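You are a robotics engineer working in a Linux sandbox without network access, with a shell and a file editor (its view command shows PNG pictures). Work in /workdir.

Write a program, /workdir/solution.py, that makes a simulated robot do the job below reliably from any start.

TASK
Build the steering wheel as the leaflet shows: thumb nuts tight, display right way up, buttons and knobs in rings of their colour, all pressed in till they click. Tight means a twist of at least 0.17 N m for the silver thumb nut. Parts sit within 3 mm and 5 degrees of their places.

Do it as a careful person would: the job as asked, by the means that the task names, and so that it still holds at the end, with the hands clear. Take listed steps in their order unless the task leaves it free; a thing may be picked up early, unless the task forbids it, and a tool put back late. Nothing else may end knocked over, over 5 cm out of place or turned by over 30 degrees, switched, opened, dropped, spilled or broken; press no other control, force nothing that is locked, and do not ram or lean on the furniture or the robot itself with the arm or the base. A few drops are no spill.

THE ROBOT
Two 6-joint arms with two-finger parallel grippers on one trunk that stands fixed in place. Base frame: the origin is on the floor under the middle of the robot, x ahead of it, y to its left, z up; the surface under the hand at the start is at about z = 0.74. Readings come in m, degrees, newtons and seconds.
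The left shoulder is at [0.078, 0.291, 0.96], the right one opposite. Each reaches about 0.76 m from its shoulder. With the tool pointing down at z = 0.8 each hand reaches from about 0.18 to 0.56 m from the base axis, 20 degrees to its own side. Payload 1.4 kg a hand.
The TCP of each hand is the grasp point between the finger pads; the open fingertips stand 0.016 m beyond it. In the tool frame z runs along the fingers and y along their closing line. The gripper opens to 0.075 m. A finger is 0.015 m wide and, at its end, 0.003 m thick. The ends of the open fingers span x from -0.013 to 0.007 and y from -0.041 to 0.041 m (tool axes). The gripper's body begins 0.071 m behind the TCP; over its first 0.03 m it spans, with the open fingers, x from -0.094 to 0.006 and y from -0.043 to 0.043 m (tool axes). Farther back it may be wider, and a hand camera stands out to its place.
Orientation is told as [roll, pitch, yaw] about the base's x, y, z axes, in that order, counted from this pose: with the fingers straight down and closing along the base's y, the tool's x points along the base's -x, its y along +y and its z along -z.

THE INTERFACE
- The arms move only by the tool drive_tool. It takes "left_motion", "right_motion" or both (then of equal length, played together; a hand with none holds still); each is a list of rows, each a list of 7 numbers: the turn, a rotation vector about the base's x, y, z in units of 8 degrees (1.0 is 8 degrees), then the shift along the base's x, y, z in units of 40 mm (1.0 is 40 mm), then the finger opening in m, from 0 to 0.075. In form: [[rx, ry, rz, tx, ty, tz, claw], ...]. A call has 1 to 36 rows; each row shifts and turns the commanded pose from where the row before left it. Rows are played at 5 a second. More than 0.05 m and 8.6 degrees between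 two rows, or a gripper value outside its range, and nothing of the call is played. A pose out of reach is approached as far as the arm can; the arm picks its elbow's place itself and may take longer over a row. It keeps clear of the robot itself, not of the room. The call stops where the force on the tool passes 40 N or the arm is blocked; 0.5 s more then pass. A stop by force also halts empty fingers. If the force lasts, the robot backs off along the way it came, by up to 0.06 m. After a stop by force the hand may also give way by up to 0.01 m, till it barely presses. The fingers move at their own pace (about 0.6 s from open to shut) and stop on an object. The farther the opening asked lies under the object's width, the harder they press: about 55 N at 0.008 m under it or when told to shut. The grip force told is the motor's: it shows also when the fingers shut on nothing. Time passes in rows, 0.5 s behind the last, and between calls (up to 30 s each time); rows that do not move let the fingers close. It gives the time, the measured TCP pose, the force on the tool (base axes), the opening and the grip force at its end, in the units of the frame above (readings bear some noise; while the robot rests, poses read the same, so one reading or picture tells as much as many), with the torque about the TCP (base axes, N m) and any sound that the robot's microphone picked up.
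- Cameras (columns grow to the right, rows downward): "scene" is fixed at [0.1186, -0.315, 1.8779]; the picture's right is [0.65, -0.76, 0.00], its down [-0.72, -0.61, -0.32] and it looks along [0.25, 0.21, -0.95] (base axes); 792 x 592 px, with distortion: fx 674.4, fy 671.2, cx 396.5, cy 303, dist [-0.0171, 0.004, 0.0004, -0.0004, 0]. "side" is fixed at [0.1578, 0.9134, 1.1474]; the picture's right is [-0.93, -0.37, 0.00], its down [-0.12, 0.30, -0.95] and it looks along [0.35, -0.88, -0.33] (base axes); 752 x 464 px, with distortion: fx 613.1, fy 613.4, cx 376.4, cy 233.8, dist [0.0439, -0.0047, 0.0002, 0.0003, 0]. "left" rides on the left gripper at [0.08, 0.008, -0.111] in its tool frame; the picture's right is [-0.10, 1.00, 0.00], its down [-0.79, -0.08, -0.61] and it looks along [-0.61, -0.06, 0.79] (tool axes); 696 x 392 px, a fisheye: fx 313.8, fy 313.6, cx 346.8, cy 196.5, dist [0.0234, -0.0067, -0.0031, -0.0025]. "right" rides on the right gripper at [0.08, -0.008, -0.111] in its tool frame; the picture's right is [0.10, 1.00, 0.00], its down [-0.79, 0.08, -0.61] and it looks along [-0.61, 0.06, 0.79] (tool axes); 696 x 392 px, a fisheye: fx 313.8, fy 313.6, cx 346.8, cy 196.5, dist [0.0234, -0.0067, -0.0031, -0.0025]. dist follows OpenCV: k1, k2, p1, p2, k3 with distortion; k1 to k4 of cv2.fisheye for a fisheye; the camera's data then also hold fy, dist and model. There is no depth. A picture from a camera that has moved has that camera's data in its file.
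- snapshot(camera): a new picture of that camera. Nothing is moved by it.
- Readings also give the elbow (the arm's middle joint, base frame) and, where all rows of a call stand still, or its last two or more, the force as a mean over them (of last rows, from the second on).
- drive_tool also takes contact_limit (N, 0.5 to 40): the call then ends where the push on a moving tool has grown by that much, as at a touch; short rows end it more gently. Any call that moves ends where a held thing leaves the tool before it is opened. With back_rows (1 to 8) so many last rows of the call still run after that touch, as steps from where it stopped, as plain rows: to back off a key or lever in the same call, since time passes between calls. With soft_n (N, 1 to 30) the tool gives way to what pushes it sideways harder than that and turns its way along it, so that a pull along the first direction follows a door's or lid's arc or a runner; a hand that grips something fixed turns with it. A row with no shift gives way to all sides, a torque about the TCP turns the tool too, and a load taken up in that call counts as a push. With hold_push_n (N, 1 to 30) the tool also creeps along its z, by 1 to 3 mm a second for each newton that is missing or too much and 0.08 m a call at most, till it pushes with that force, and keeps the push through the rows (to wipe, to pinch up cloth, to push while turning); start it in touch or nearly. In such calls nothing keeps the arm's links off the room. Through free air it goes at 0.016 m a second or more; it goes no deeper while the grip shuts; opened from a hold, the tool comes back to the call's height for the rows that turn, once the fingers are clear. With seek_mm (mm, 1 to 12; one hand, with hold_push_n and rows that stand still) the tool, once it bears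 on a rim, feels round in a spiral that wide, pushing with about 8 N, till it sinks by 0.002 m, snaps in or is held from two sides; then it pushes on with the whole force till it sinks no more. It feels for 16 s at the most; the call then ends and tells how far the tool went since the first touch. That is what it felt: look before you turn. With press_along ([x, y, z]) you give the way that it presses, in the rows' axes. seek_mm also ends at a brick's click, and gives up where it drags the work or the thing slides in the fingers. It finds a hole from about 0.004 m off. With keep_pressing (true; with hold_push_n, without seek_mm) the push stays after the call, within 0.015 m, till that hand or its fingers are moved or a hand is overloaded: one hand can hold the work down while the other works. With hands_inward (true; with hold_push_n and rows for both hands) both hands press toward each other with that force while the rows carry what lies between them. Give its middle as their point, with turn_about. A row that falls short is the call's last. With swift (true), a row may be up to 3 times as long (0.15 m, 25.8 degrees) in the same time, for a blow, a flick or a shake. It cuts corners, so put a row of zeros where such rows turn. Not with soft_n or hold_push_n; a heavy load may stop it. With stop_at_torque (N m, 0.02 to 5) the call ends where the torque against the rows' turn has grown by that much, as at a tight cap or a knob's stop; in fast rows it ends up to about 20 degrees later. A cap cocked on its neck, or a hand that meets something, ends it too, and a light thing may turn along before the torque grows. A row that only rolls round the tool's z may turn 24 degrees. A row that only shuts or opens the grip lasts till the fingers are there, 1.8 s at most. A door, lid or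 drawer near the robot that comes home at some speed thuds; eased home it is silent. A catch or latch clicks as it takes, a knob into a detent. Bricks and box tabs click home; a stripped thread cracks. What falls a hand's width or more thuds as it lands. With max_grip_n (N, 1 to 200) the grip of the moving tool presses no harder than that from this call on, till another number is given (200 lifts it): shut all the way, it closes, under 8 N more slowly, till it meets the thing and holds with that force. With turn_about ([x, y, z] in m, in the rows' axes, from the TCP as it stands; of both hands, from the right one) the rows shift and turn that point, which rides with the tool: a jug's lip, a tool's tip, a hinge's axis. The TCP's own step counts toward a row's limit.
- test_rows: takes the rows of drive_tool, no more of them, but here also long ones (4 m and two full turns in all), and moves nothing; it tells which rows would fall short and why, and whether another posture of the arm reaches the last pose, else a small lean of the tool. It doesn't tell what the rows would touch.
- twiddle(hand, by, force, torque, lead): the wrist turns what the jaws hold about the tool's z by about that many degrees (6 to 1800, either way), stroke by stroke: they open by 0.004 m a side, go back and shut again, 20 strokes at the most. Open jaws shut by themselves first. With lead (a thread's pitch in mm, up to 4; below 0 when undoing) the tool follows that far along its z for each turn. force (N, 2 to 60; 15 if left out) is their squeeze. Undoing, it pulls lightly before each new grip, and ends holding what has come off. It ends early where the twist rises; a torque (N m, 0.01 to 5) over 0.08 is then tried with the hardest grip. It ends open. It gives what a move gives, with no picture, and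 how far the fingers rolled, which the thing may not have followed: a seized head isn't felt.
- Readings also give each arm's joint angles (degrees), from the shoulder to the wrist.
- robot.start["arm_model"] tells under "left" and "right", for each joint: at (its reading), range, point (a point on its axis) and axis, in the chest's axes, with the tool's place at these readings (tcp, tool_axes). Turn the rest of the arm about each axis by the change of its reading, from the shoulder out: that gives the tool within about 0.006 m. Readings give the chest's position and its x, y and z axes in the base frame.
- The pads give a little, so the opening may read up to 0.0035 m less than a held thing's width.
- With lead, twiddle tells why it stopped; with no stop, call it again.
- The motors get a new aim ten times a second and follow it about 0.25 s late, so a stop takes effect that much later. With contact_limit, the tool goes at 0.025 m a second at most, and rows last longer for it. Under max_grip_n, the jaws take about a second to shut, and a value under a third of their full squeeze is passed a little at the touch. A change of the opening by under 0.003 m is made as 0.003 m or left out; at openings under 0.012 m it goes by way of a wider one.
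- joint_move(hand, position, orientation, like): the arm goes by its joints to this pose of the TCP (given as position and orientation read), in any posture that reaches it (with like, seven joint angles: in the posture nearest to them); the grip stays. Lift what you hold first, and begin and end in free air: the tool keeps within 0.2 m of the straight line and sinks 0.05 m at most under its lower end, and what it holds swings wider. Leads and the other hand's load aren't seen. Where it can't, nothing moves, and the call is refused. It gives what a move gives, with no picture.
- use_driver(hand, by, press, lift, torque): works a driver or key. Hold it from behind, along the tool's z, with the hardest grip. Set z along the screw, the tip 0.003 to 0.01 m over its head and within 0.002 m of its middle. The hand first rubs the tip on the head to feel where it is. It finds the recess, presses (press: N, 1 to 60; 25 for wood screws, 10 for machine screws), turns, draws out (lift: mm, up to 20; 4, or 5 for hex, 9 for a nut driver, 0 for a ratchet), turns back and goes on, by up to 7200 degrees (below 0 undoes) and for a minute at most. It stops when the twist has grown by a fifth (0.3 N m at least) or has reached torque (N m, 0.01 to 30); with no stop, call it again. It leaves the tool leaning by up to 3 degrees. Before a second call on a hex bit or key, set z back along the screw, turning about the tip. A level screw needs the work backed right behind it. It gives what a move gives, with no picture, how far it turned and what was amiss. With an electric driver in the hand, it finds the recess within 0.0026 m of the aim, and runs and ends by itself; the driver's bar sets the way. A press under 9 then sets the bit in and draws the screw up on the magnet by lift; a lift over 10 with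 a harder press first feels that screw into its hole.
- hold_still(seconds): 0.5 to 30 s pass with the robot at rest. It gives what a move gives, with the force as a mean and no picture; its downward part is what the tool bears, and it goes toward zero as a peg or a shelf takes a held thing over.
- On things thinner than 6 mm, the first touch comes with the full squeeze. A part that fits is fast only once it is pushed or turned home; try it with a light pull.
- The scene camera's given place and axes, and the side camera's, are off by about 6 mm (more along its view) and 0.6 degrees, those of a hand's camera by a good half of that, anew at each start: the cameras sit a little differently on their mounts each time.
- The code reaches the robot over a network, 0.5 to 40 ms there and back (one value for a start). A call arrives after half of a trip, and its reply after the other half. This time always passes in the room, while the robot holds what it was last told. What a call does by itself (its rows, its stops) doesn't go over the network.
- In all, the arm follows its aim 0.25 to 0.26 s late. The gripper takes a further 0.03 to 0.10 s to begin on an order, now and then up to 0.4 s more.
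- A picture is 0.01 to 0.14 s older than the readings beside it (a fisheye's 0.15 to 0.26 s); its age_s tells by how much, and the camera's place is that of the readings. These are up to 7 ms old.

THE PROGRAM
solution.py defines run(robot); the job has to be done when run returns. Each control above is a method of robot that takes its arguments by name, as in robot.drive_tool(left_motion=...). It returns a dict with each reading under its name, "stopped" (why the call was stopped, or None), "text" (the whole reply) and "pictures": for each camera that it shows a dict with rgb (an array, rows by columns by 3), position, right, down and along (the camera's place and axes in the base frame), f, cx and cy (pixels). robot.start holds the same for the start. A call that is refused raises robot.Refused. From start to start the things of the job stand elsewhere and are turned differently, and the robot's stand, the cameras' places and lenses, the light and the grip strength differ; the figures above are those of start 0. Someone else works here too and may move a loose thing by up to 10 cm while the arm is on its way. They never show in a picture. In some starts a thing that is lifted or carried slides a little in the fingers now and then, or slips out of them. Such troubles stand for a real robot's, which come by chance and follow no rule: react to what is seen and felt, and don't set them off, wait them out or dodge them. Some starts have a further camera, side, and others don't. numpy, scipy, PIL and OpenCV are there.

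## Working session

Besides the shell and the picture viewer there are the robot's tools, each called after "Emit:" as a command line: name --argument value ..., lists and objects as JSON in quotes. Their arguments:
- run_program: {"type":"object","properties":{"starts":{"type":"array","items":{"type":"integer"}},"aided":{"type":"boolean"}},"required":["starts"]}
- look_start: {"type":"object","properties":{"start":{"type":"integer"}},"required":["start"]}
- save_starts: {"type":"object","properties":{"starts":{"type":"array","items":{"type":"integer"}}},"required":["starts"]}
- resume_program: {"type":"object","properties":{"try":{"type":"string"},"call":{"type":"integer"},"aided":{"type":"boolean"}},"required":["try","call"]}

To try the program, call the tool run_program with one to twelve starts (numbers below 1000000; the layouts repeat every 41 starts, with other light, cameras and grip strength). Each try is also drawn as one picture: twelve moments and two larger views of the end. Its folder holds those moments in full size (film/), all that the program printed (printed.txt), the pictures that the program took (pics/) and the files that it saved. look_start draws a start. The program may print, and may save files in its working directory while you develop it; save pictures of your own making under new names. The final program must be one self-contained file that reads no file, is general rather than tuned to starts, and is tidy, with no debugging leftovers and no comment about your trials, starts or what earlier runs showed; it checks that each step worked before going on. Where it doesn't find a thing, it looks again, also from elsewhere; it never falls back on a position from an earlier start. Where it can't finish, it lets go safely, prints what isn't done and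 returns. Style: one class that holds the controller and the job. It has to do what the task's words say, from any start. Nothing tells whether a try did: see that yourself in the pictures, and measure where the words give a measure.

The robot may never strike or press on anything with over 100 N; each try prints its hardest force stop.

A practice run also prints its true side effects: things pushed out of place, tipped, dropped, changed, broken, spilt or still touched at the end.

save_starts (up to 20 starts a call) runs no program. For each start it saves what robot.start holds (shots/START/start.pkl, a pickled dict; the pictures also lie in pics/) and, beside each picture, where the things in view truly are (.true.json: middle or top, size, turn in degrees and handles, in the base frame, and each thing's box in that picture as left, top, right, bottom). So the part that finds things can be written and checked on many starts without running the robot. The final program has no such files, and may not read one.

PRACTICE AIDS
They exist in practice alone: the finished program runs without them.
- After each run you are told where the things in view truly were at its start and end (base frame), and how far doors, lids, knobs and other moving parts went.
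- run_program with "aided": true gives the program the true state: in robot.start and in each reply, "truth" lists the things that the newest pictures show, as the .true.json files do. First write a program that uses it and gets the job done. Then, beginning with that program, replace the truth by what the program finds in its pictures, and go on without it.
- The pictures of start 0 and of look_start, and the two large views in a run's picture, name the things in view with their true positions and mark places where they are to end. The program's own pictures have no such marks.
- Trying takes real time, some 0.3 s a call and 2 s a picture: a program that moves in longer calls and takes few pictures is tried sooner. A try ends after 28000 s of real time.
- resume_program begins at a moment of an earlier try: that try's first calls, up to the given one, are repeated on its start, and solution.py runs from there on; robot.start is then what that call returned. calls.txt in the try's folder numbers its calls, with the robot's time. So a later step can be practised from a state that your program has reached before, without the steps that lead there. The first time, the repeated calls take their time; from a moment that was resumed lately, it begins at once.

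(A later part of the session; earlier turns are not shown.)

```bash
cd /workdir && cat src/p3_vision.py src/p4_arm.py; cat dev/hook.py; cat dev/L; cat dev/M
```

```text
# ---------------------------------------------------------------- pictures

def to_pixels(picture, points):
    """Pixels of points that are given in the camera's frame."""
    x, y, z = np.moveaxis(np.asarray(points, float), -1, 0)
    k = picture.get("dist", np.zeros(5))
    if picture.get("model") == "fisheye":
        radius = np.hypot(x, y) + 1e-12
        angle = np.minimum(np.arctan2(radius, z), 1.45)
        a2 = angle * angle
        scale = angle * (1 + a2 * (k[0] + a2 * (k[1] + a2 * (k[2] + a2 * k[3])))) / radius
        u, v = x * scale, y * scale
    else:
        a, b = x / np.maximum(z, 1e-3), y / np.maximum(z, 1e-3)
        r2 = np.minimum(a * a + b * b, 2.0)
        scale = 1 + r2 * (k[0] + r2 * (k[1] + r2 * k[4]))
        u = a * scale + 2 * k[2] * a * b + k[3] * (r2 + 2 * a * a)
        v = b * scale + k[2] * (r2 + 2 * b * b) + 2 * k[3] * a * b
    return np.stack([picture["f"] * u + picture["cx"], picture.get("fy", picture["f"]) * v + picture["cy"]], -1)


def told_camera(picture):
    return pose(picture["position"], np.array([picture["right"], picture["down"], picture["along"]], float).T)


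def in_picture(picture, pixels, border=3):
    rows, columns = picture["rgb"].shape[:2]
    u, v = pixels[..., 0], pixels[..., 1]
    inside = (u > border) & (v > border) & (u < columns - 1 - border) & (v < rows - 1 - border)
    if picture.get("model") == "fisheye":
        inside &= np.hypot(u - picture["cx"], v - picture["cy"]) < 0.485 * columns - border
    return inside


def sample(image, pixels):
    flat = pixels.reshape(pixels.shape[0], -1, 2).astype(np.float32)
    values = cv2.remap(image, flat[..., 0], flat[..., 1], cv2.INTER_LINEAR, borderMode=cv2.BORDER_REPLICATE)
    return values.reshape(pixels.shape[:-1] + image.shape[2:])


def along_loop(loop, spacing):
    """Evenly spaced points on a closed polygon, and their directions."""
    edges = np.roll(loop, -1, axis=0) - loop
    lengths = np.linalg.norm(edges, axis=1)
    ends = np.cumsum(lengths)
    count = max(int(ends[-1] / spacing), 8)
    run = (np.arange(count) + 0.5) * ends[-1] / count
    which = np.searchsorted(ends, run)
    directions = edges[which] / lengths[which, None]
    return loop[which] + directions * (run - ends[which] + lengths[which])[:, None], directions


def hidden(eye, points, planes, margin):
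    """Which points lie behind the convex solid with these planes, grown by margin."""
    room = margin - planes[:, :3] @ eye - planes[:, 3]
    slope = (points - eye) @ planes[:, :3].T
    with np.errstate(divide="ignore", invalid="ignore"):
        crossing = room / slope
    enter = np.where(slope < 0, crossing, 0.0).max(1)
    leave = np.where(slope >= 0, crossing, np.inf).min(1)
    distance = np.linalg.norm(points - eye, axis=1)
    return (enter < leave) & (enter < 1 - 2.5 * max(margin, 0) / distance)


def visible_edges(shape, eye):
    """Points on the edges of a shape that an eye (in its frame) sees: place, direction and contrast."""
    found = []
    for feature in shape:
        kind, corners = feature["kind"], feature["points"]
        if feature["contrast"] is None:
            continue
        spacing = np.linalg.norm(corners.mean(0) - eye) * feature["spacing"]
        if kind == "solid":
            look = unit(corners.mean(0) - eye)
            across = unit(np.cross(look, np.eye(3)[np.argmin(abs(look))]))
            rays = corners - eye
            flat = np.stack([rays @ across, rays @ np.cross(across, look)], 1) / np.maximum(rays @ look, 1e-3)[:, None]
            points, directions = along_loop(corners[ConvexHull(flat).vertices], spacing)
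        else:
            points, directions = along_loop(corners, spacing)
            if np.cross(corners, np.roll(corners, -1, axis=0)).sum(0) @ (eye - corners.mean(0)) < 0:
                continue
            if kind == "wall":
                facing = np.einsum("ij,ij->i", np.cross(directions, UP), eye - points) > 0
                points = points - np.outer(facing * feature["depth"], UP)
        keep = np.ones(len(points), bool)
        for other in shape:
            if other["kind"] == "solid" and other is not feature:
                keep &= ~hidden(eye, points, other["planes"], -0.4 * MM)
        found.append((points[keep], directions[keep], np.broadcast_to(feature["contrast"], (keep.sum(), 2, 3))))
    if not found:
        return np.zeros((0, 3)), np.zeros((0, 3)), np.zeros((0, 2, 3))
    return tuple(np.concatenate(column) for column in zip(*found))


def edge_table(view, shape, T, screens, reach):
    """Searches across each visible edge of a shape at pose T for steps of the expected contrast.

    Gives how each edge point moves across its edge with the pose and with a swelling of all outlines
    (pixels), and the offsets and weights of the steps that were found.
    """
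    picture, to_camera = view["picture"], inverse(view["camera"])
    eye = view["camera"][:3, 3]
    points, directions, contrast = visible_edges(shape, carry(inverse(T), eye))
    points, directions = carry(T, points), directions @ T[:3, :3].T
    pixels = to_pixels(picture, carry(to_camera, points))
    keep = in_picture(picture, pixels, 4)
    for planes in screens:
        keep &= ~hidden(eye, points, planes, 1.2 * MM)
    points, directions, contrast, pixels = points[keep], directions[keep], contrast[keep], pixels[keep]
    if len(points) < 6:
        return None
    rate = np.stack([to_pixels(picture, carry(to_camera, points + 1e-5 * axis)) - pixels for axis in np.eye(3)], 2) / 1e-5
    tangent = unit(np.einsum("ijk,ik->ij", rate, directions))
    outward = np.stack([-tangent[:, 1], tangent[:, 0]], 1)
    push = np.einsum("ij,ijk->ik", outward, rate)
    jacobian = np.column_stack([push, np.cross(points - T[:3, 3], push), np.ones(len(points))])
    run = np.arange(-reach - 2, reach + 3)
    spots = pixels[:, None] + run[None, :, None] * outward[:, None]
    colours = sum(sample(view["image"], spots + side * tangent[:, None]) for side in (-1.2, 0, 1.2)) / 3
    steepness = np.linalg.norm(colours[:, 2:] - colours[:, :-2], axis=2)
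    before, here, after = steepness[:, :-2], steepness[:, 1:-1], steepness[:, 2:]
    peak = (here > before) & (here >= after) & in_picture(picture, spots[:, 2:-2], 2)
    offsets = run[2:-2] + np.clip(0.5 * (before - after) / np.minimum(before - 2 * here + after, -1e-9), -0.5, 0.5)
    logs = np.log(colours + 0.04)
    strength = np.einsum("ijk,ilk->ijl", logs[:, :-4] - logs[:, 4:], contrast).max(2)
    weights = peak * np.clip(1.4 * strength - 0.4, 0, 1)
    return {"jacobian": jacobian, "offsets": offsets, "weights": weights, "points": points,
            "pixels": pixels, "outward": outward, "keep": keep}


def settle_edges(table, prior, lag, widths):
    """The pose step that lays the edges on their likeliest steps, in ever narrower windows."""
    jacobian, step = table["jacobian"], np.zeros(7)
    swelling = np.diag([0, 0, 0, 0, 0, 0, 1.0])
    for width in widths:
        misses = table["offsets"] - (jacobian @ step)[:, None]
        belief = table["weights"] * np.exp(-0.5 * (misses / width) ** 2)
        total = belief.sum(1)
        trust = total / (total + 0.15)
        aims = (belief * table["offsets"]).sum(1) / (total + 1e-9)
        weight = trust / max(width, 1.0) ** 2
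        information = jacobian.T @ (jacobian * weight[:, None]) + swelling
        step = np.linalg.solve(information + np.pad(prior, (0, 1)), jacobian.T @ (weight * aims) + np.r_[prior @ lag, 0])
    information = information[:6, :6] - np.outer(information[:6, 6], information[6, :6]) / information[6, 6]
    return step[:6], information, trust


def fit_shape(view, shape, T, spread, screens=(), reach=8, start=None):
    """Fits a shape to a picture; T is where it is expected, and spread the covariance of that.

    Gives the pose, what the picture tells of it, and the share of the edge points that were found.
    """
    prior = inverse(spread)
    fitted = T if start is None else start
    for span in (reach, max(reach // 2, 3), 3):
        table = edge_table(view, shape, fitted, screens, span)
        if table is None:
            return {"pose": T, "information": np.zeros((6, 6)), "share": 0.0, "count": 0}
        widths = np.geomspace(max(span / 2.5, 0.8), 0.8, 6)
        step, information, trust = settle_edges(table, prior, step_between(fitted, T), widths)
        fitted = nudge(fitted, step)
    return {"pose": fitted, "information": information, "share": float(trust.mean() / 0.85), "count": len(trust)}


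def make_view(picture, camera, solids=()):
    """A picture with its camera's pose, and a mask of the pixels that these solids leave open."""
    image = np.asarray(picture["rgb"], np.float32) / 255
    mask = in_picture(picture, np.stack(np.indices(image.shape[:2])[::-1], -1)).astype(np.float32)
    for body in solids:
        corners = carry(inverse(camera), body["points"])
        points = np.linspace(corners[:, None], corners[None], 6).reshape(-1, 3)
        if (points[:, 2] > 0.02).any():
            pixels = to_pixels(picture, points[points[:, 2] > 0.02])
            cv2.fillConvexPoly(mask, cv2.convexHull(np.clip(pixels, -5000, 5000).round().astype(np.int32)), 0)
    return {"picture": picture, "camera": camera, "open": mask, "image": cv2.GaussianBlur(image, (0, 0), 0.6)}


# ---------------------------------------------------------------- the arms

TOOL_DOWN = np.diag([-1.0, 1.0, -1.0, 1.0])
UPPER_ARM, FOREARM, FOREARM_BEND = 0.264, math.hypot(0.245, 0.06), math.atan2(0.06, 0.245)
LINKS = ((shift(), "z"), (shift(0.02), "y"), (shift(z=UPPER_ARM), "y"), (shift(0.245, 0, 0.06), "y"), (shift(0.074), "z"), (shift(), "x"))
WRIST_TO_TOOL = pose((0.1663, 0, -0.044), [[0, 0, 1], [0, 1, 0], [-1, 0, 0]])
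LOWEST_ANGLES = np.radians([-100, -80, -58, -84, -80, -114])
HIGHEST_ANGLES = np.radians([100, 110, 62, 84, 80, 114])
GIVE = 1 / np.array([290.0, 290.0, 190.0, 25.0, 25.0, 25.0])  # radians for each N m
PAD = np.array([0.0, 0.0, 9 * MM])
FINGER_TIPS = np.array([(x, y, z) for x, z in ((7, 15), (4.5, 16), (-6, 13.3), (-17.4, 0.3)) for y in (3, -3)]) * MM
WIDE_OPEN, SPARE = 0.075, 0.013


def side_of(hand):
    return 1.0 if hand == "left" else -1.0


def other(hand):
    return HANDS[hand == "left"]


def shoulder_of(hand):
    return np.array([0.06, 0.3 * side_of(hand), 0.96])


def tool_pose(position, yaw, pitch, roll=0.0):
    """A tool that points down; with a positive pitch its fingers lean away from its camera, and roll tilts their closing line."""
    return pose(position) @ spin("z", yaw) @ spin("x", roll) @ spin("y", -pitch) @ TOOL_DOWN


def arm_pose(hand, angles):
    """The tool's pose at these joint angles, and a point and the direction of each joint's axis."""
    T, axes = pose(shoulder_of(hand)), []
    for (link, axis), angle in zip(LINKS, np.degrees(angles).T):
        T = T @ link @ spin(axis, angle)
        axes.append((T[..., :3, 3], T[..., :3, "xyz".index(axis)]))
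    return T @ WRIST_TO_TOOL, axes


def arm_angles(hand, poses):
    """The joint angles for one tool pose or many; beyond its reach the arm is stretched."""
    wrist = poses @ inverse(WRIST_TO_TOOL)
    x, y, z = np.moveaxis(wrist[..., :3, 3] - shoulder_of(hand), -1, 0)
    swing = np.arctan2(y, x)
    cos, sin = np.cos(swing)[..., None], np.sin(swing)[..., None]
    out = cos * wrist[..., 0, :3] + sin * wrist[..., 1, :3]
    across = cos * wrist[..., 1, :3] - sin * wrist[..., 0, :3]
    up = wrist[..., 2, :3]
    lean, dip = np.arcsin(np.clip(across[..., 0], -1, 1)), np.arctan2(-up[..., 0], out[..., 0])
    roll = np.arctan2(-across[..., 2], across[..., 1])
    far, high = np.hypot(x, y) - 0.02 - 0.074 * np.cos(dip), z + 0.074 * np.sin(dip)
    bend = np.arccos(np.clip((far ** 2 + high ** 2 - UPPER_ARM ** 2 - FOREARM ** 2) / (2 * UPPER_ARM * FOREARM), -1, 1))
    lift = np.arctan2(far, high) - np.arctan2(FOREARM * np.sin(bend), UPPER_ARM + FOREARM * np.cos(bend))
    elbow = bend + FOREARM_BEND - math.pi / 2
    return np.stack([swing, lift, elbow, dip - lift - elbow, lean, roll], -1)


def joint_room(angles):
    """Degrees to the nearest limit of a joint."""
    return np.degrees(np.minimum(angles - LOWEST_ANGLES, HIGHEST_ANGLES - angles).min(-1))


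def told_tool(reply, hand):
    matrix = Rotation.from_euler("xyz", reply[hand + "_orientation"], degrees=True).as_matrix()
    return pose(reply[hand + "_position"], matrix) @ TOOL_DOWN


def finger_edges(opening):
    """The outlines of the fingers as their own camera sees them."""
    outline = np.array([(7, 22.1, -48), (7, 18, -38), (7, 11.2, -22), (7, 6.7, -10), (7, 4.65, 3), (7, 2.8, 13), (7, 1.2, 14.7),
                        (4.5, 0, 15.5), (-5.8, 0, 13), (-17.4, 0.1, 0), (-36.1, 1.4, -20)]) * MM + (0, opening / 2, 0)
    return [{"kind": "mark", "points": points, "contrast": (-0.7, -0.7, 0), "spacing": 0.008}
            for points in (outline, outline[::-1] * (1, -1, 1))]


def gripper_solids(opening):
    finger = np.array([(7, 0, 16), (-4, 0, 16), (7, 2.5, 16), (-4, 2.5, 16), (7, 0, -62), (7, 28, -62), (-75, 0, -62), (-75, 26, -62)])
    finger = finger + (0, opening / 2 / MM, 0)
    return [solid(finger), solid(finger * (1, -1, 1)), prism(rectangle(-94, 12, -70, 70), -90, -56)]


def link_solids(axes):
    """The upper arm, the forearm and the wrist, from the joints' axes."""
    joints = [axes[index][0] / MM for index in (1, 2, 3, 4)]
    return [solid(np.concatenate([ball(50, 0)[::3] / MM + end for end in ends])) for ends in zip(joints, joints[1:])]


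def gripper_points(opening):
    """Points on the fingers, and points on the gripper's body, its camera and the wrist."""
    half = opening / 2 / MM
    sections = ((15, 2, 3), (13, -6, 3), (7, -11, 4), (0, -17, 5), (-10, -26, 7), (-22, -38, 11), (-38, -58, 18), (-55, -90, 28))
    fingers = [(x, side * (half + y), z) for z, back, thick in sections for side in (1, -1)
               for x, y in ((7, 0), (7, thick), ((7 + back) / 2, thick), (back, 0), (back, thick / 2))]
    body = [(x, y, z) for x in (-94, -40, 12) for y in (-45, -15, 15, 45) for z in (-62, -88)] + [(-94, 0, -105), (-115, 0, -165)]
    body += [(x, y, z) for x, y in circle(-44, 0, 32, 8) for z in (-115, -155, -200)]
    body += [(x, y, z) for x in (70, 103) for y in (-22, 0, 22) for z in (-104, -137)] + [(15, 0, -120), (45, 0, -120)]
    return np.array(fingers) * MM, np.array(body) * MM


def opening_for(poses, widths, spare=SPARE):
    """How far to open for these holds; less at a slant, where the lower finger needs the room."""
    return np.minimum(widths + spare * (1 - 0.8 * abs(poses[..., 2, 1])), WIDE_OPEN)


def touching(leans):
    """These leans of the tool, shifted so that its shut fingers touch the origin from above."""
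    tips = carry(leans, FINGER_TIPS)
    weights = np.exp(-tips[..., 2:] / MM)
    return pose(-(tips * weights).sum(1) / weights.sum(1)) @ leans


def box_around(points, yaw=0.0, faces=()):
    """The planes of an eight-sided column up to the top of these points, cut by further faces."""
    angles = np.radians(yaw + 45 * np.arange(8))
    normals = np.array([*np.stack([np.cos(angles), np.sin(angles), np.zeros(8)], 1), UP, *faces])
    return {"planes": np.column_stack([normals, -(points @ normals.T).max(0)]), "middle": points.mean(0),
            "size": np.linalg.norm(points - points.mean(0), axis=1).max()}


def clearance(poses, points, boxes, enough=0.05):
    """For each of many poses, how far these points that ride on it stay off the boxes."""
    gaps = np.full(len(poses), enough)
    extent = np.linalg.norm(points, axis=1).max()
    for box in boxes:
        near = np.linalg.norm(poses[:, :3, 3] - box["middle"], axis=1) < box["size"] + extent + enough
        planes = (box["planes"] @ poses[near]).astype(np.float32)
        heights = planes[..., :3] @ points.T.astype(np.float32) + planes[..., 3:]
        gaps[near] = np.minimum(gaps[near], heights.max(1).min(1))
    return gaps


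def gap_to_spikes(poses, opening, spikes):
    """For each of many tool poses, how far the fingers' roots, the gripper's body and its camera stay off these points."""
    points, roots = carry(inverse(poses), spikes)[:, :, None] / MM, opening / 2 / MM + 18
    low, high = np.array([[(-60, -roots, -62), (5, roots, -42)], [(-94, -45, -88), (12, 45, -62)], [(-74, -30, -200), (-14, 30, -88)],
                          [(-14, -10, -128), (70, 10, -112)], [(70, -22, -137), (103, 22, -104)]]).swapaxes(0, 1)
    return np.maximum(low - points, points - high).max(3).min((1, 2)) * MM


def lowest(poses, points):
    return (poses[:, 2, :3] @ points.T).min(1) + poses[:, 2, 3]


ROBOT_BOXES = [box_around(at_height(rectangle(-0.2, 0.16, -0.45, 0.45), 0.862)), box_around(at_height(circle(0, 0, 0.06), 1.6))]
ROBOT_BOXES += [box_around(at_height(circle(*shoulder_of(hand)[:2], 0.075), 1.03)) for hand in HANDS]
# ---- practice hooks
import pickle, time as _time, traceback
np.set_printoptions(precision=1, suppress=True, linewidth=220)
U6 = np.array([1e3, 1e3, 1e3, 57.3, 57.3, 57.3])
_W = WheelBuilder
_state = dict(calls=0, truth=None, time=0.0, fails={})
_log = open('log.txt', 'w')
STATE, MAXFAIL, STOP_AFTER, PICS = None, 4, None, True
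def say(*a): print(f"[{_state['calls']}]", *a, file=_log, flush=True)
NAMES = {'paddle bar': ('shift paddle bar', (0, -.4, 2)), 'spacer': ('wheel spacer', (0, -8, 7)), 'wheel plate': ('steering wheel plate', (0, 11, 2)), 'clamp plate': ('clamp plate', (0, -8, 4)), 'display': ('dash display', (0, 0, 4))}
for _c in BUTTONS: NAMES[_c + ' button'] = (_c + ' push button', (0, 0, .5))
for _c in KNOBS: NAMES[_c + ' knob'] = (_c + ' rotary knob', (0, 0, 3))
for _i in range(3): NAMES[f'thumb nut {_i + 1}'] = ('silver thumb nut', (0, 0, 6.3))
def show(T): return np.r_[T[:3, 3] * 1e3, heading(T[:3, 0]), math.degrees(math.acos(min(T[2, 2], 1)))]
def showtool(T): return np.r_[T[:3, 3] * 1e3, wrap(heading(T[:3, 1]) - 90), math.degrees(math.atan2(-T[2, 0], -T[2, 2])), math.degrees(math.asin(T[2, 1]))]
def true_of(b, name, T=None):
    if name not in NAMES or not _state['truth'] or name not in b.value: return ''
    T = b.where(name) if T is None else T
    n, c = NAMES[name]; P = carry(T, np.array(c) * MM); L = [t for t in _state['truth'] if t['name'] == n]
    if not L: return ''
    t = min(L, key=lambda t: np.linalg.norm(P - t['centre']))
    return f"| true {(np.array(t['centre']) * 1e3).round().astype(int)} y{t['yaw']:.0f} t{t['tilt']} bel-true {(P - t['centre']) * 1e3} y{heading(T[:3, 0]):.0f} t{show(T)[4]:.0f}"
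def _short(s):
    for a, c in (('the force on the tool changed by as much as was asked', 'TOUCH'), ("; the commanded pose now lies on the row's line, as far along as the tool got", ''), ('; the commanded pose is now the measured one', ''), ('stopped in ', ''), (' (right hand)', ''), (' (left hand)', '')): s = s.replace(a, c)
    return s
class _Spy:
    def __init__(s, robot): s._r = robot; s.start = robot.start; s.Refused = robot.Refused; _state['truth'] = robot.start.get('truth')
    def __getattr__(s, name):
        f = getattr(s._r, name)
        def call(**kw):
            try: r = f(**kw)
            finally: _state['calls'] += 1
            if r.get('truth'): _state['truth'] = r['truth']
            _state['time'] = r.get('time', _state['time'])
            extra = {k.replace('the left tool ', '').replace('the right tool ', '')[:24]: v for k, v in r.items() if 'joints allow' not in k and k not in ('taken', 'stops so far', 'text', 'pictures', 'truth', 'stopped', 'time', 'chest position', 'chest axes') and not k.startswith(('left_', 'right_', 'left joints', 'right joints', 'taken', 'stopped in'))}
            if name == 'drive_tool':
                h = 'left' if 'left_motion' in kw else 'right'; o = {k: v for k, v in kw.items() if 'motion' not in k and k != 'press_along'}
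                say(f"    d {h[0]} n{len(kw[h + '_motion'])} t{r['time']:.0f}", showtool(_state['b'].truly(h, r)).round().astype(int), 'e%.0f' % r.get(h + '_joint angles', [0] * 4)[3], o or '', 'F', np.array(r.get(h + '_mean force', r[h + '_contact_force'])), 'tz', r[h + '_torque'][2], 'w%.1f g%.0f' % (r[h + '_grip_width'] * 1e3, r[h + '_gripper_force']), 'HEARD ' + str(extra.pop('heard')) if 'heard' in extra else '', _short(r.get('stopped') or ''), extra or '')
            elif 'heard' in r: say('    HEARD in', name, r['heard'])
            return r
        return call
_init = _W.__init__
def _init2(self, robot): _state['b'] = self; _init(self, _Spy(robot))
_W.truly = lambda b, h, r: arm_pose(h, arm_angles(h, told_tool(r, h)) + b.joint_error(h))[0]
_W.__init__ = _init2
_KEYS = ('value', 'carrier', 'slot', 'angles', 'opening', 'told_mount', 'known', 'seated', 'blocks', 'false_places')
_snap = _W.snap
def _snap2(self, camera):
    v = _snap(self, camera); v['n'] = _state['calls']
    if PICS:
        v['draw'] = cv2.resize((255 * (v['picture']['rgb'] / 255.) ** .75).astype(np.uint8), None, fx=2, fy=2, interpolation=cv2.INTER_CUBIC)
        cv2.imwrite(f"o{v['n']:04d}.jpg", v['draw'][:, :, ::-1], [cv2.IMWRITE_JPEG_QUALITY, 80])
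        pickle.dump(dict(picture={k: x for k, x in v['picture'].items() if k != 'rgb'}, name=camera, belief={k: getattr(self, k) for k in _KEYS}, spread=self.spread.astype(np.float32),
                     reading={k: x for k, x in self.reading.items() if k not in ('pictures', 'text', 'truth')}, truth=_state['truth']), open(f"s{v['n']:04d}.pkl", 'wb'))
    return v
_W.snap = _snap2
def _dots(b, view, name, shape, T, good):
    if not PICS: return
    view['camera'] = b.where(view['name'] + ' camera')
    t = edge_table(view, shape or b.things[name]['shape'], T, b.screens(view, name), 3)
    if t is not None:
        ok = (t['weights'] * np.exp(-.5 * (t['offsets'] / .8) ** 2)).sum(1) > .2
        for p, o in zip(t['pixels'], ok): cv2.circle(view['draw'], tuple(np.round(((p + .5) * 2 - .5) * 8).astype(int)), 7, ((0, 255, 0) if good else (255, 255, 0)) if o else (255, 0, 255), -1, cv2.LINE_AA, 3)
        cv2.imwrite(f"o{view['n']:04d}.jpg", view['draw'][:, :, ::-1], [cv2.IMWRITE_JPEG_QUALITY, 80])
_observe = _W.observe
def _observe2(self, view, name, *a, **k):
    box, used = [], []; m, ac = self.measure, self.accept
    self.measure = lambda *a, **k: box.append(m(*a, **k)) or box[-1]
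    self.accept = lambda f: (used.append(f), ac(f))
    try: good = _observe(self, view, name, *a, **k)
    finally: del self.measure, self.accept
    f = used[-1] if used else box[0]
    _dots(self, view, name, k.get('shape'), self.where(name), good)
    held = self.held and self.held['part']['name'] == name
    say(f"   see {view['name'][0]} {name} {'ok' if good else 'NO'}{' WIDE' if f is not box[0] else ''}", '/'.join('%.2f' % x['merit'] for x in box), f"n{f['count']}", f['step'] * U6, 'sd', np.sqrt(np.diag(f['doubt'])) * U6, true_of(self, name))
    return good
_W.observe = _observe2
_note = _W.note
def _note2(self, view, s):
    _note(self, view, s); n = s['item']['name']; _dots(self, view, n, None, self.where(n), True)
    say(f"   spot {view['name'][0]} {n} {s['score']:.2f} p{s['paint']:.2f} e{s['share']:.2f} r{s['rest']}", show(self.where(n)).round().astype(int), true_of(self, n))
_W.note = _note2
def _trace(fn, text=None, after=None):
    f = getattr(_W, fn)
    def g(self, *a, **k):
        if text: say(' ', fn, text(self, *a, **k))
        try: r = f(self, *a, **k)
        except Trouble as e:
            if not hasattr(e, 'said'): e.said = 1; say('TROUBLE in', fn, e)
            raise
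        if after: say(' ', fn, '->', after(self, r, *a, **k))
        return r
    setattr(_W, fn, g)
_trace('plan', after=lambda b, w, p, *a, **k: w and f"{w['hand']} cost {w['cost']:.2f} tool {showtool(b.resting(p) @ w['poses']).round().astype(int)} rel pitch {math.degrees(math.acos(-w['poses'][2, 2])):.0f} w{w['widths'] * 1e3:.1f} " + ('seat' if w['straight'] else 'relay' if 'lying' in w else 'ROUGH %.0f %.0f' % tuple(np.degrees(np.arcsin(w['poses'][[0, 2], 1])))))
_trace('plan_load', after=lambda b, w, a: f"sq{b.held.get('square')} w{b.held['width'] * 1e3:.1f} " + ('seat' if w is None else f"place {show(w).round().astype(int)} tool {showtool(b.load_at(w)).round().astype(int)}"))
_trace('plan_drag', after=lambda b, r, p: f"{r[0]} tool {showtool(r[1]).round().astype(int)} move {r[2] * 1e3} from {show(b.resting(p)).round().astype(int)} to {show(r[3]).round().astype(int)}")
_trace('search', lambda b, items: [i['name'] for i in items][:4], lambda b, r, items: ['missing'] + [i['name'] for i in items if i['name'] not in b.known])
_trace('height_over_seat', after=lambda b, r: '%.1f' % (r * 1e3))
_trace('look_at_work', after=lambda b, r, h: (step_between(b.seat_of(b.held['part']), b.where(b.held['part']['name']))[:3] * 1e3, 'tilt %.1f' % show(b.where(b.held['part']['name']))[4]))
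_trace('seen_at_seat', after=lambda b, r, h, p: (None if r is None else r * U6, true_of(b, p['name'], b.seat_of(p))))
_trace('plan_strokes', after=lambda b, r, p: (r[0], 'pitch %.0f' % showtool(r[1])[4], round(r[2]), round(r[3])))
for _fn in ('pick', 'locate', 'confirm', 'advance', 'approach', 'inspect', 'insert', 'seat', 'tighten', 'travel', 'drive'): _trace(_fn)
for _fn in ('recover', 'lay_down', 'release', 'press_home', 'drag', 'distrust', 'press', 'set_down', 'check_over'):
    if hasattr(_W, _fn): _trace(_fn, lambda *a, **k: '')
_work = _W.work_on
def _work2(self, part, aside=False):
    n = part['name']
    if n in self.done: return True
    if STOP_AFTER and STOP_AFTER in self.done: raise Trouble('enough')
    if _state['fails'].get(n, 0) >= MAXFAIL:
        if part['kind'] == 'plate': raise Trouble('gave up on ' + n)
        say('GIVE UP', n); print('GIVE UP', n); self.done.append(n); return True
    d = {k: v for k, v in self.__dict__.items() if k not in ('robot', 'parts', 'fixtures', 'things') and not callable(v)}
    d['reading'] = {k: v for k, v in self.reading.items() if k not in ('pictures', 'truth')}; d['calls'] = _state['calls']
    if not self.held: pickle.dump(d, open(f"c{_state['calls']:04d}.pkl", 'wb'))
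    say('====', n, 'aside' * aside, 't%.0f' % _state['time'])
    ok = _work(self, part, aside)
    if not ok: _state['fails'][n] = _state['fails'].get(n, 0) + 1
    return ok
_W.work_on = _work2
_over = _W.check_over
def _over2(self):
    gone = [n for n in self.done if _state['fails'].get(n, 0) >= MAXFAIL]; self.done = [n for n in self.done if n not in gone]; _over(self); self.done += gone
_W.check_over = _over2
_hemmed = _W.is_hemmed_in
_W.is_hemmed_in = lambda self, part: not self.seated and _hemmed(self, part)
def restore(robot):
    import base64, zlib
    d = pickle.loads(zlib.decompress(base64.b64decode(STATE))); _state['calls'] = d.pop('calls')
    b = WheelBuilder.__new__(WheelBuilder); b.__dict__.update(d); b.robot = _Spy(robot); _state['b'] = b
    b.fixtures, b.parts = make_fixtures(), make_parts(); b.things = {i['name']: i for i in b.fixtures + b.parts}; b.survey = lambda: None
    return b
def run(robot):
    try: (restore(robot) if STATE else WheelBuilder(robot)).run()
    except Exception: say(traceback.format_exc()); raise
    say('END t%.0f' % _state['time'])
#!/bin/bash
# L run start from to [width]: lines of a log
awk -v a=$3 -v b=$4 '{n=substr($1,2,length($1)-2)+0} n>=a && n<=b' /workdir/runs/*$1_start$2/log.txt | sed 's/  */ /g; s/\[ /[/g; s/ \]/]/g; s/np.float64//g; s/array//g' | cut -c1-${5:-190}
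#!/usr/bin/env python
"""M run start n n n ... [crop=x0,y0,x1,y1] [cols=3] [w=464]: montage of overlay pictures into v/a.png"""
import sys,glob,cv2,numpy as np
a=[x for x in sys.argv[1:] if '=' not in x]; o=dict(x.split('=') for x in sys.argv[1:] if '=' in x)
ims=[];run,start=a[0],a[1]
for n in a[2:]:
    if ':' in n: start,n=n.split(':')
    d=glob.glob(f'/workdir/runs/*{run}_start{start}')[0]
    if 'raw' in o:
        import os; A=sorted(int(os.path.basename(f)[1:5]) for f in glob.glob(d+'/s[0-9]*.pkl')); B=sorted((int(os.path.basename(f).split('_')[0]),f) for f in glob.glob(d+'/pics/*.png') if not os.path.basename(f).startswith('000_')); im=cv2.imread(B[len(B)-len(A)+A.index(int(n))][1]); im=cv2.resize((255*(im/255.)**.75).astype(np.uint8),None,fx=2,fy=2,interpolation=cv2.INTER_CUBIC)
    else: im=cv2.imread(f'{d}/o{int(n):04d}.jpg')
    if 'crop' in o: x0,y0,x1,y1=[2*int(v) for v in o['crop'].split(',')]; im=im[y0:y1,x0:x1]
    w=int(o.get('w',464)); im=cv2.resize(im,(w,im.shape[0]*w//im.shape[1]),interpolation=cv2.INTER_AREA)
    cv2.putText(im,f'{start}:{n}',(4,14),0,.5,(0,255,255)); ims.append(im)
c=min(int(o.get('cols',3)),len(ims)); h=max(i.shape[0] for i in ims); ims=[np.pad(i,((0,h-i.shape[0]),(0,0),(0,0))) for i in ims]
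ims+=[0*ims[0]]*(-len(ims)%c)
cv2.imwrite('/workdir/v/a.png',np.vstack([np.hstack(ims[i:i+c]) for i in range(0,len(ims),c)]))
```

```bash
cd /workdir && dev/L 023 67 355 375 200; echo; dev/L 023 80 530 545 200
```

```text
[355] d l n23 t830 [591 83 829 -81 46 1] e50 {'swift': True, 'stop_at_torque': 0.3} F [-2.3 -2. -2.] tz 0.07 w20.5 g26 
[356] d l n23 t836 [585 72 829 37 46 0] e46 {'swift': True} F [1.8 -0.3 -0.2] tz 0.0 w35.5 g0 
[357] d l n23 t841 [591 84 829 -81 46 0] e50 {'swift': True, 'stop_at_torque': 0.3} F [-3. 0.2 -1.1] tz 0.04 w20.5 g23 
[358] d l n23 t846 [585 72 829 37 46 0] e46 {'swift': True} F [-2.9 2.7 -0.4] tz -0.02 w35.5 g0 
[359] d l n23 t852 [591 83 829 -81 47 1] e50 {'swift': True, 'stop_at_torque': 0.3} F [-1.9 -1.6 -0.5] tz 0.07 w20.5 g22 
[360] d l n23 t857 [585 72 829 37 46 0] e45 {'swift': True} F [-3.3 2.7 0.] tz 0.02 w35.5 g0 
[361] d l n23 t862 [591 83 829 -81 47 1] e51 {'swift': True, 'stop_at_torque': 0.3} F [-2.3 -0.7 -1.9] tz 0.03 w20.5 g23 
[362] d l n23 t867 [585 72 828 37 46 0] e45 {'swift': True} F [-3.6 2.2 0.3] tz -0.02 w35.5 g0 
[363] d l n23 t873 [591 84 829 -81 46 0] e49 {'swift': True, 'stop_at_torque': 0.3} F [-2. -1.9 -2.9] tz 0.07 w20.5 g28 
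[364] d l n23 t878 [585 73 830 37 46 0] e46 {'swift': True} F [-2.9 1.9 0.3] tz -0.03 w36.5 g0 
[365] d l n23 t883 [591 83 830 -81 47 0] e50 {'swift': True, 'stop_at_torque': 0.3} F [-2.2 -1. -1.] tz 0.07 w20.5 g23 
[366] d l n23 t889 [586 73 829 37 46 0] e46 {'swift': True} F [-2.6 2.4 0.1] tz -0.01 w35.5 g0 
[367] d l n23 t894 [591 83 829 -81 46 1] e50 {'swift': True, 'stop_at_torque': 0.3} F [-2.4 -1.6 -3.2] tz 0.06 w20.5 g23 
[368] d l n17 t898 [560 91 822 -4 41 5] e84 {'swift': True} F [-18.9 7.1 17.9] tz -0.35 w35.2 g0 
[369] d l n7 t900 [570 91 819 -10 42 2] e86 {'swift': True} F [-15.9 4.5 15.8] tz -0.1 w13.8 g0 
[370] d l n4 t901 [570 90 818 -20 41 0] e87 {'swift': True} F [-13.7 6.9 14.3] tz -0.1 w13.8 g0 
[371] d l n4 t902 [573 90 818 -30 42 -2] e86 {'swift': True} F [-15.6 9.2 10.6] tz -0.1 w14.1 g0 
[372] d l n4 t904 [575 91 818 -39 42 -3] e84 {'swift': True} F [-12.7 8.4 7.4] tz -0.07 w14.1 g0 
[373] d l n16 t907 [559 88 822 35 44 10] e43 {'swift': True} F [-14.4 6.1 3.] tz -0.18 w35.2 g0 
[374] d l n23 t912 [611 71 836 -78 49 -5] e18 {'swift': True, 'stop_at_torque': 0.3} F [-1.8 0.4 0.6] tz -0.01 w17.3 g0 
[375] d l n1 t914 [608 72 834 -78 49 -5] e19 F [0. -0.2 0.1] tz 0.01 w36.2 g0 

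[530] d l n19 t1255 [595 4 830 -73 46 1] e48 {'swift': True, 'stop_at_torque': 0.3} F [1.8 -1. 1.] tz 0.0 w21.4 g33 
[531] d l n18 t1259 [589 -6 831 15 46 0] e44 {'swift': True} F [-2.5 2.4 0.7] tz -0.04 w36.5 g0 
[532] d l n19 t1264 [595 4 830 -73 46 1] e48 {'swift': True, 'stop_at_torque': 0.3} F [-4.4 0.7 0.1] tz 0.05 w21.6 g26 
[533] d l n18 t1268 [589 -5 830 15 46 0] e45 {'swift': True} F [-3.5 2.3 0.3] tz 0.0 w35.5 g0 
[534] d l n19 t1272 [595 3 830 -73 46 1] e48 {'swift': True, 'stop_at_torque': 0.3} F [-3.4 1.9 -0.5] tz 0.05 w20.6 g16 
[535] d l n18 t1276 [589 -6 830 15 46 0] e44 {'swift': True} F [-2.9 3.2 -0.2] tz -0.02 w35.5 g0 
[536] d l n19 t1281 [595 3 829 -73 46 1] e49 {'swift': True, 'stop_at_torque': 0.3} F [-3.8 1.6 0.2] tz 0.04 w20.5 g21 
[537] d l n18 t1285 [589 -5 830 15 46 0] e44 {'swift': True} F [-3.7 2.6 1.] tz -0.02 w35.5 g0 
[538] d l n19 t1289 [595 4 830 -73 46 1] e48 {'swift': True, 'stop_at_torque': 0.3} F [-3.9 0.4 -0.5] tz 0.02 w20.5 g21 
[539] d l n14 t1293 [567 12 823 -12 40 4] e68 {'swift': True} F [-16. 8.5 15.7] tz -0.37 w35.0 g0 
[540] d l n7 t1295 [570 6 821 -18 41 0] e71 {'swift': True} F [-18.8 8.5 20.3] tz -0.11 w13.9 g0 
[541] d l n4 t1296 [572 7 821 -28 41 -2] e72 {'swift': True} F [-13.2 8.8 16.9] tz -0.11 w14.1 g0 
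[542] d l n4 t1297 [573 7 819 -37 41 -4] e71 {'swift': True} F [-16.2 10.6 12.7] tz 0.1 w14.6 g2 
[543] d l n4 t1299 [579 10 819 -46 42 -4] e68 {'swift': True} F [-12.7 8. 7.] tz 0.06 w14.6 g3 
[544] d l n14 t1302 [568 16 822 15 43 9] e43 {'swift': True} F [-14.4 7.8 7.9] tz -0.13 w34.7 g0 
[545] d l n19 t1304 [585 20 820 -7 42 3] e66 {'swift': True, 'stop_at_torque': 0.3} F [2.9 0.4 -0.4] tz 0.0 w16.8 g0 row 9: the force on the tool passed its limit at 40 N (the readings are from after 
```

```bash
cd /workdir && for s in 41 42 43 44 49 50 54 65 67 68 80 81; do echo "== $s"; grep -h "TROUBLE\|GIVE UP\|END" runs/*023_start$s/log.txt | cut -c1-110; done
```

```text
== 41
[142] TROUBLE in drive the clamp plate slipped out of the fingers
[177] TROUBLE in inspect the clamp plate is not where it was
[204] TROUBLE in locate the clamp plate is nowhere to be seen
[206] END t390
== 42
[121] TROUBLE in insert the paddle bar does not go in
[122] TROUBLE in plan_load the paddle bar is held askew
[174] TROUBLE in confirm the paddle bar does not sit at its seat
[187] TROUBLE in approach the paddle bar does not show under the fingers
[189] END t351
== 43
[201] TROUBLE in approach the clamp plate does not show under the fingers
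[456] TROUBLE in tighten the thumb nut 2 is not tight
[607] TROUBLE in pick the fingers met something beside the white button
[616] TROUBLE in inspect the blue button is not where it was
[666] TROUBLE in advance the yellow button did not click
[838] TROUBLE in advance the green button did not click
[849] TROUBLE in pick the fingers met something beside the white button
[865] TROUBLE in approach the blue button does not show under the fingers
[954] TROUBLE in insert the seat of the white button does not show
[978] TROUBLE in approach the blue button does not show under the fingers
[979] GIVE UP white button
[979] GIVE UP blue button
[1250] END t2514
== 44
[949] END t1775
== 49
[37] TROUBLE in approach the left grip does not show under the fingers
[78] TROUBLE in insert the paddle bar cannot be brought over its seat
[79] TROUBLE in plan_load the paddle bar is held askew
[112] TROUBLE in insert the paddle bar cannot be brought over its seat
[113] TROUBLE in plan_load the paddle bar is held askew
[145] TROUBLE in insert the paddle bar cannot be brought over its seat
[146] TROUBLE in plan_load the paddle bar is held askew
[154] END t345
== 50
[336] TROUBLE in tighten the thumb nut 2 is not tight
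[410] TROUBLE in tighten the thumb nut 3 is not tight
[429] TROUBLE in tighten the thumb nut 2 is not tight
[591] TROUBLE in plan_load the blue button is held askew
[592] TROUBLE in plan_load the blue button is held askew
[801] TROUBLE in plan_load the blue button is held askew
[802] TROUBLE in plan_load the blue button is held askew
[821] TROUBLE in plan_load the blue button is held askew
[822] TROUBLE in plan_load the blue button is held askew
[828] GIVE UP blue button
[978] TROUBLE in pick the fingers did not shut on the right grip
[994] TROUBLE in pick the fingers did not shut on the right grip
[1008] TROUBLE in pick the fingers met something beside the right grip
[1009] GIVE UP right grip
[1032] END t1957
== 54
[20] TROUBLE in plan_drag no hand reaches the clamp plate
[31] TROUBLE in plan_drag no hand reaches the clamp plate
[304] TROUBLE in plan_drag no hand reaches the clamp plate
[306] END t578
== 65
[673] TROUBLE in pick the fingers met something beside the red button
[750] TROUBLE in advance the green button did not click
[804] TROUBLE in advance the green button did not click
[1029] END t1929
== 67
[378] TROUBLE in tighten the thumb nut 2 is not tight
[1165] TROUBLE in confirm the thumb nut 2 does not sit at its seat
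[1268] TROUBLE in tighten the thumb nut 2 is not tight
[1285] TROUBLE in tighten the thumb nut 2 is not tight
[1286] GIVE UP thumb nut 2
[1287] END t2689
== 68
[794] TROUBLE in pick the fingers did not shut on the display
[987] TROUBLE in insert the left grip does not go in
[1099] END t2132
== 80
[350] TROUBLE in confirm the thumb nut 2 does not sit at its seat
[548] TROUBLE in tighten the thumb nut 2 is not tight
[629] TROUBLE in tighten the thumb nut 2 is not tight
[630] GIVE UP thumb nut 2
[848] TROUBLE in plan_load the orange button is held askew
[849] TROUBLE in plan_load the orange button is held askew
[931] TROUBLE in plan_load the orange button is held askew
[932] TROUBLE in plan_load the orange button is held askew
[951] TROUBLE in plan_load the orange button is held askew
[952] TROUBLE in plan_load the orange button is held askew
[958] GIVE UP orange button
[1115] TROUBLE in insert the display does not go in
[1116] TROUBLE in plan_load the display is held askew
[1189] TROUBLE in insert the display does not go in
[1190] TROUBLE in plan_load the display is held askew
[1264] TROUBLE in insert the display does not go in
[1271] GIVE UP display
[1394] END t2943
== 81
[34] TROUBLE in drive the left grip slipped out of the fingers
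[577] TROUBLE in drive the blue button slipped out of the fingers
[937] TROUBLE in insert the gold knob cannot be brought over its seat
[1120] TROUBLE in approach the left grip does not show under the fingers
[1172] TROUBLE in approach the left grip does not show under the fingers
[1173] GIVE UP left grip
[1205] END t2388
```

```bash
cd /workdir && dev/L 023 67 300 330 170 | grep -v " see "; ls runs/*023_start67 | grep -v "^[osc][0-9]" ; sed -n 366,372p runs/*023_start67/calls.txt | cut -c1-600
```

```text
[301] look_at_work -> (([-0.7, 4.5, 57.2]), 'tilt 0.2')
[302] d l n7 t655 [583 79 863 -30 30 0] e53 {'contact_limit': 15} F [0.7 -1.2 1.1] tz -0.01 w20.2 g59 
[304] look_at_work -> (([-3.4, 0.1, 33.1]), 'tilt 1.0')
[305] d l n6 t658 [584 79 850 -30 30 0] e55 {'contact_limit': 15} F [0. 0.1 0.2] tz 0.02 w20.2 g59 
[306] look_at_work -> (([-2.2, 0. , 20.9]), 'tilt 0.8')
[307] d l n6 t660 [585 79 841 -30 31 0] e57 {'contact_limit': 15} F [2. -0.4 -0.5] tz 0.0 w20.2 g59 
[308] d l n7 t662 [585 79 836 -30 31 0] e58 {'hold_push_n': 3} F [-0.1 0.2 3.8] tz 0.03 w20.2 g59 
[309] look_at_work -> (([-1. , 0.9, 6.9]), 'tilt 0.0')
[309] height_over_seat -> 6.9
[310] d l n6 t664 [585 79 836 -30 31 0] e58 {'hold_push_n': 2} F [-0.9 0.9 2.4] tz 0.0 w20.2 g59 
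[310] release 
[311] d l n1 t665 [585 79 836 -30 31 0] e58 F [-0.7 0.5 0.8] tz -0.02 w31.4 g0 
[312] d l n6 t666 [588 78 870 -30 31 0] e51 F [0.5 -0.4 -1.4] tz -0.01 w31.4 g0 
[314] seen_at_seat -> (([-0. , 0.3, 6.4, 0.1, 0.1, 0.]), '| true [597 82 822] y-142 t0 bel-true [-6.7 -6. -5.9] y-90 t0')
[314] plan_strokes -> ('left', 'pitch 46', -23, 60)
[315] d l n6 t670 [581 80 872 -24 45 0] e83 F [3.1 -0.9 -0.8] tz -0.03 w36.2 g0 
[317] d l n7 t672 [583 78 856 -23 46 0] e85 {'contact_limit': 15} F [1.1 0.1 0.9] tz -0.03 w36.2 g0 
[319] d l n6 t674 [584 78 843 -23 46 0] e86 {'contact_limit': 15} F [-0.1 0.4 0.4] tz -0.01 w36.2 g0 
[320] d l n6 t675 [584 77 828 -23 46 0] e87 {'contact_limit': 15} F [-1.7 0.8 0.3] tz -0.04 w36.2 g0 
[321] d l n8 t678 [588 75 832 -3 47 0] e83 {'swift': True} F [-1.8 0.5 0.5] tz -0.07 w36.2 g0 
[322] d l n7 t680 [586 79 827 -11 46 0] e86 {'swift': True} F [2. -1.4 0.5] tz 0.0 w36.2 g0 
[323] d l n4 t681 [585 80 827 -21 46 0] e87 {'swift': True} F [3. -0.6 0.9] tz 0.03 w36.2 g0 
[324] d l n4 t682 [587 80 830 -31 46 0] e86 {'swift': True} F [-0.9 -0.7 -0.7] tz 0.02 w36.2 g0 
[325] d l n4 t684 [589 81 832 -41 47 0] e84 {'swift': True} F [-3.1 0.7 0.3] tz 0.04 w36.2 g0 
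[326] d l n11 t686 [585 75 831 2 46 0] e81 {'swift': True} F [-2. 1.9 0.5] tz -0.05 w36.2 g0 
[327] d l n12 t689 [588 81 831 -46 47 0] e82 {'swift': True, 'stop_at_torque': 0.3} F [-1.3 -0.3 1.1] tz 0.09 w21.8 g29 
[328] d l n12 t692 [585 75 830 2 46 0] e82 {'swift': True} F [-2.6 1.5 0.4] tz -0.06 w35.5 g0 
[329] d l n12 t695 [588 81 830 -46 46 0] e82 {'swift': True, 'stop_at_torque': 0.3} F [-4.1 -0.3 0.5] tz 0.02 w21.1 g27 
[330] d l n17 t699 [586 72 828 37 45 0] e44 {'swift': True} F [-4.2 1.8 -1.1] tz -0.03 w36.2 g0 
calls.txt
film
film.png
log.txt
pics
printed.txt
solution.py
366 888.6 s drive_tool
367 893.8 s drive_tool
368 897.8 s drive_tool
369 899.7 s drive_tool
370 901.0 s drive_tool
371 902.4 s drive_tool
372 903.7 s drive_tool
```

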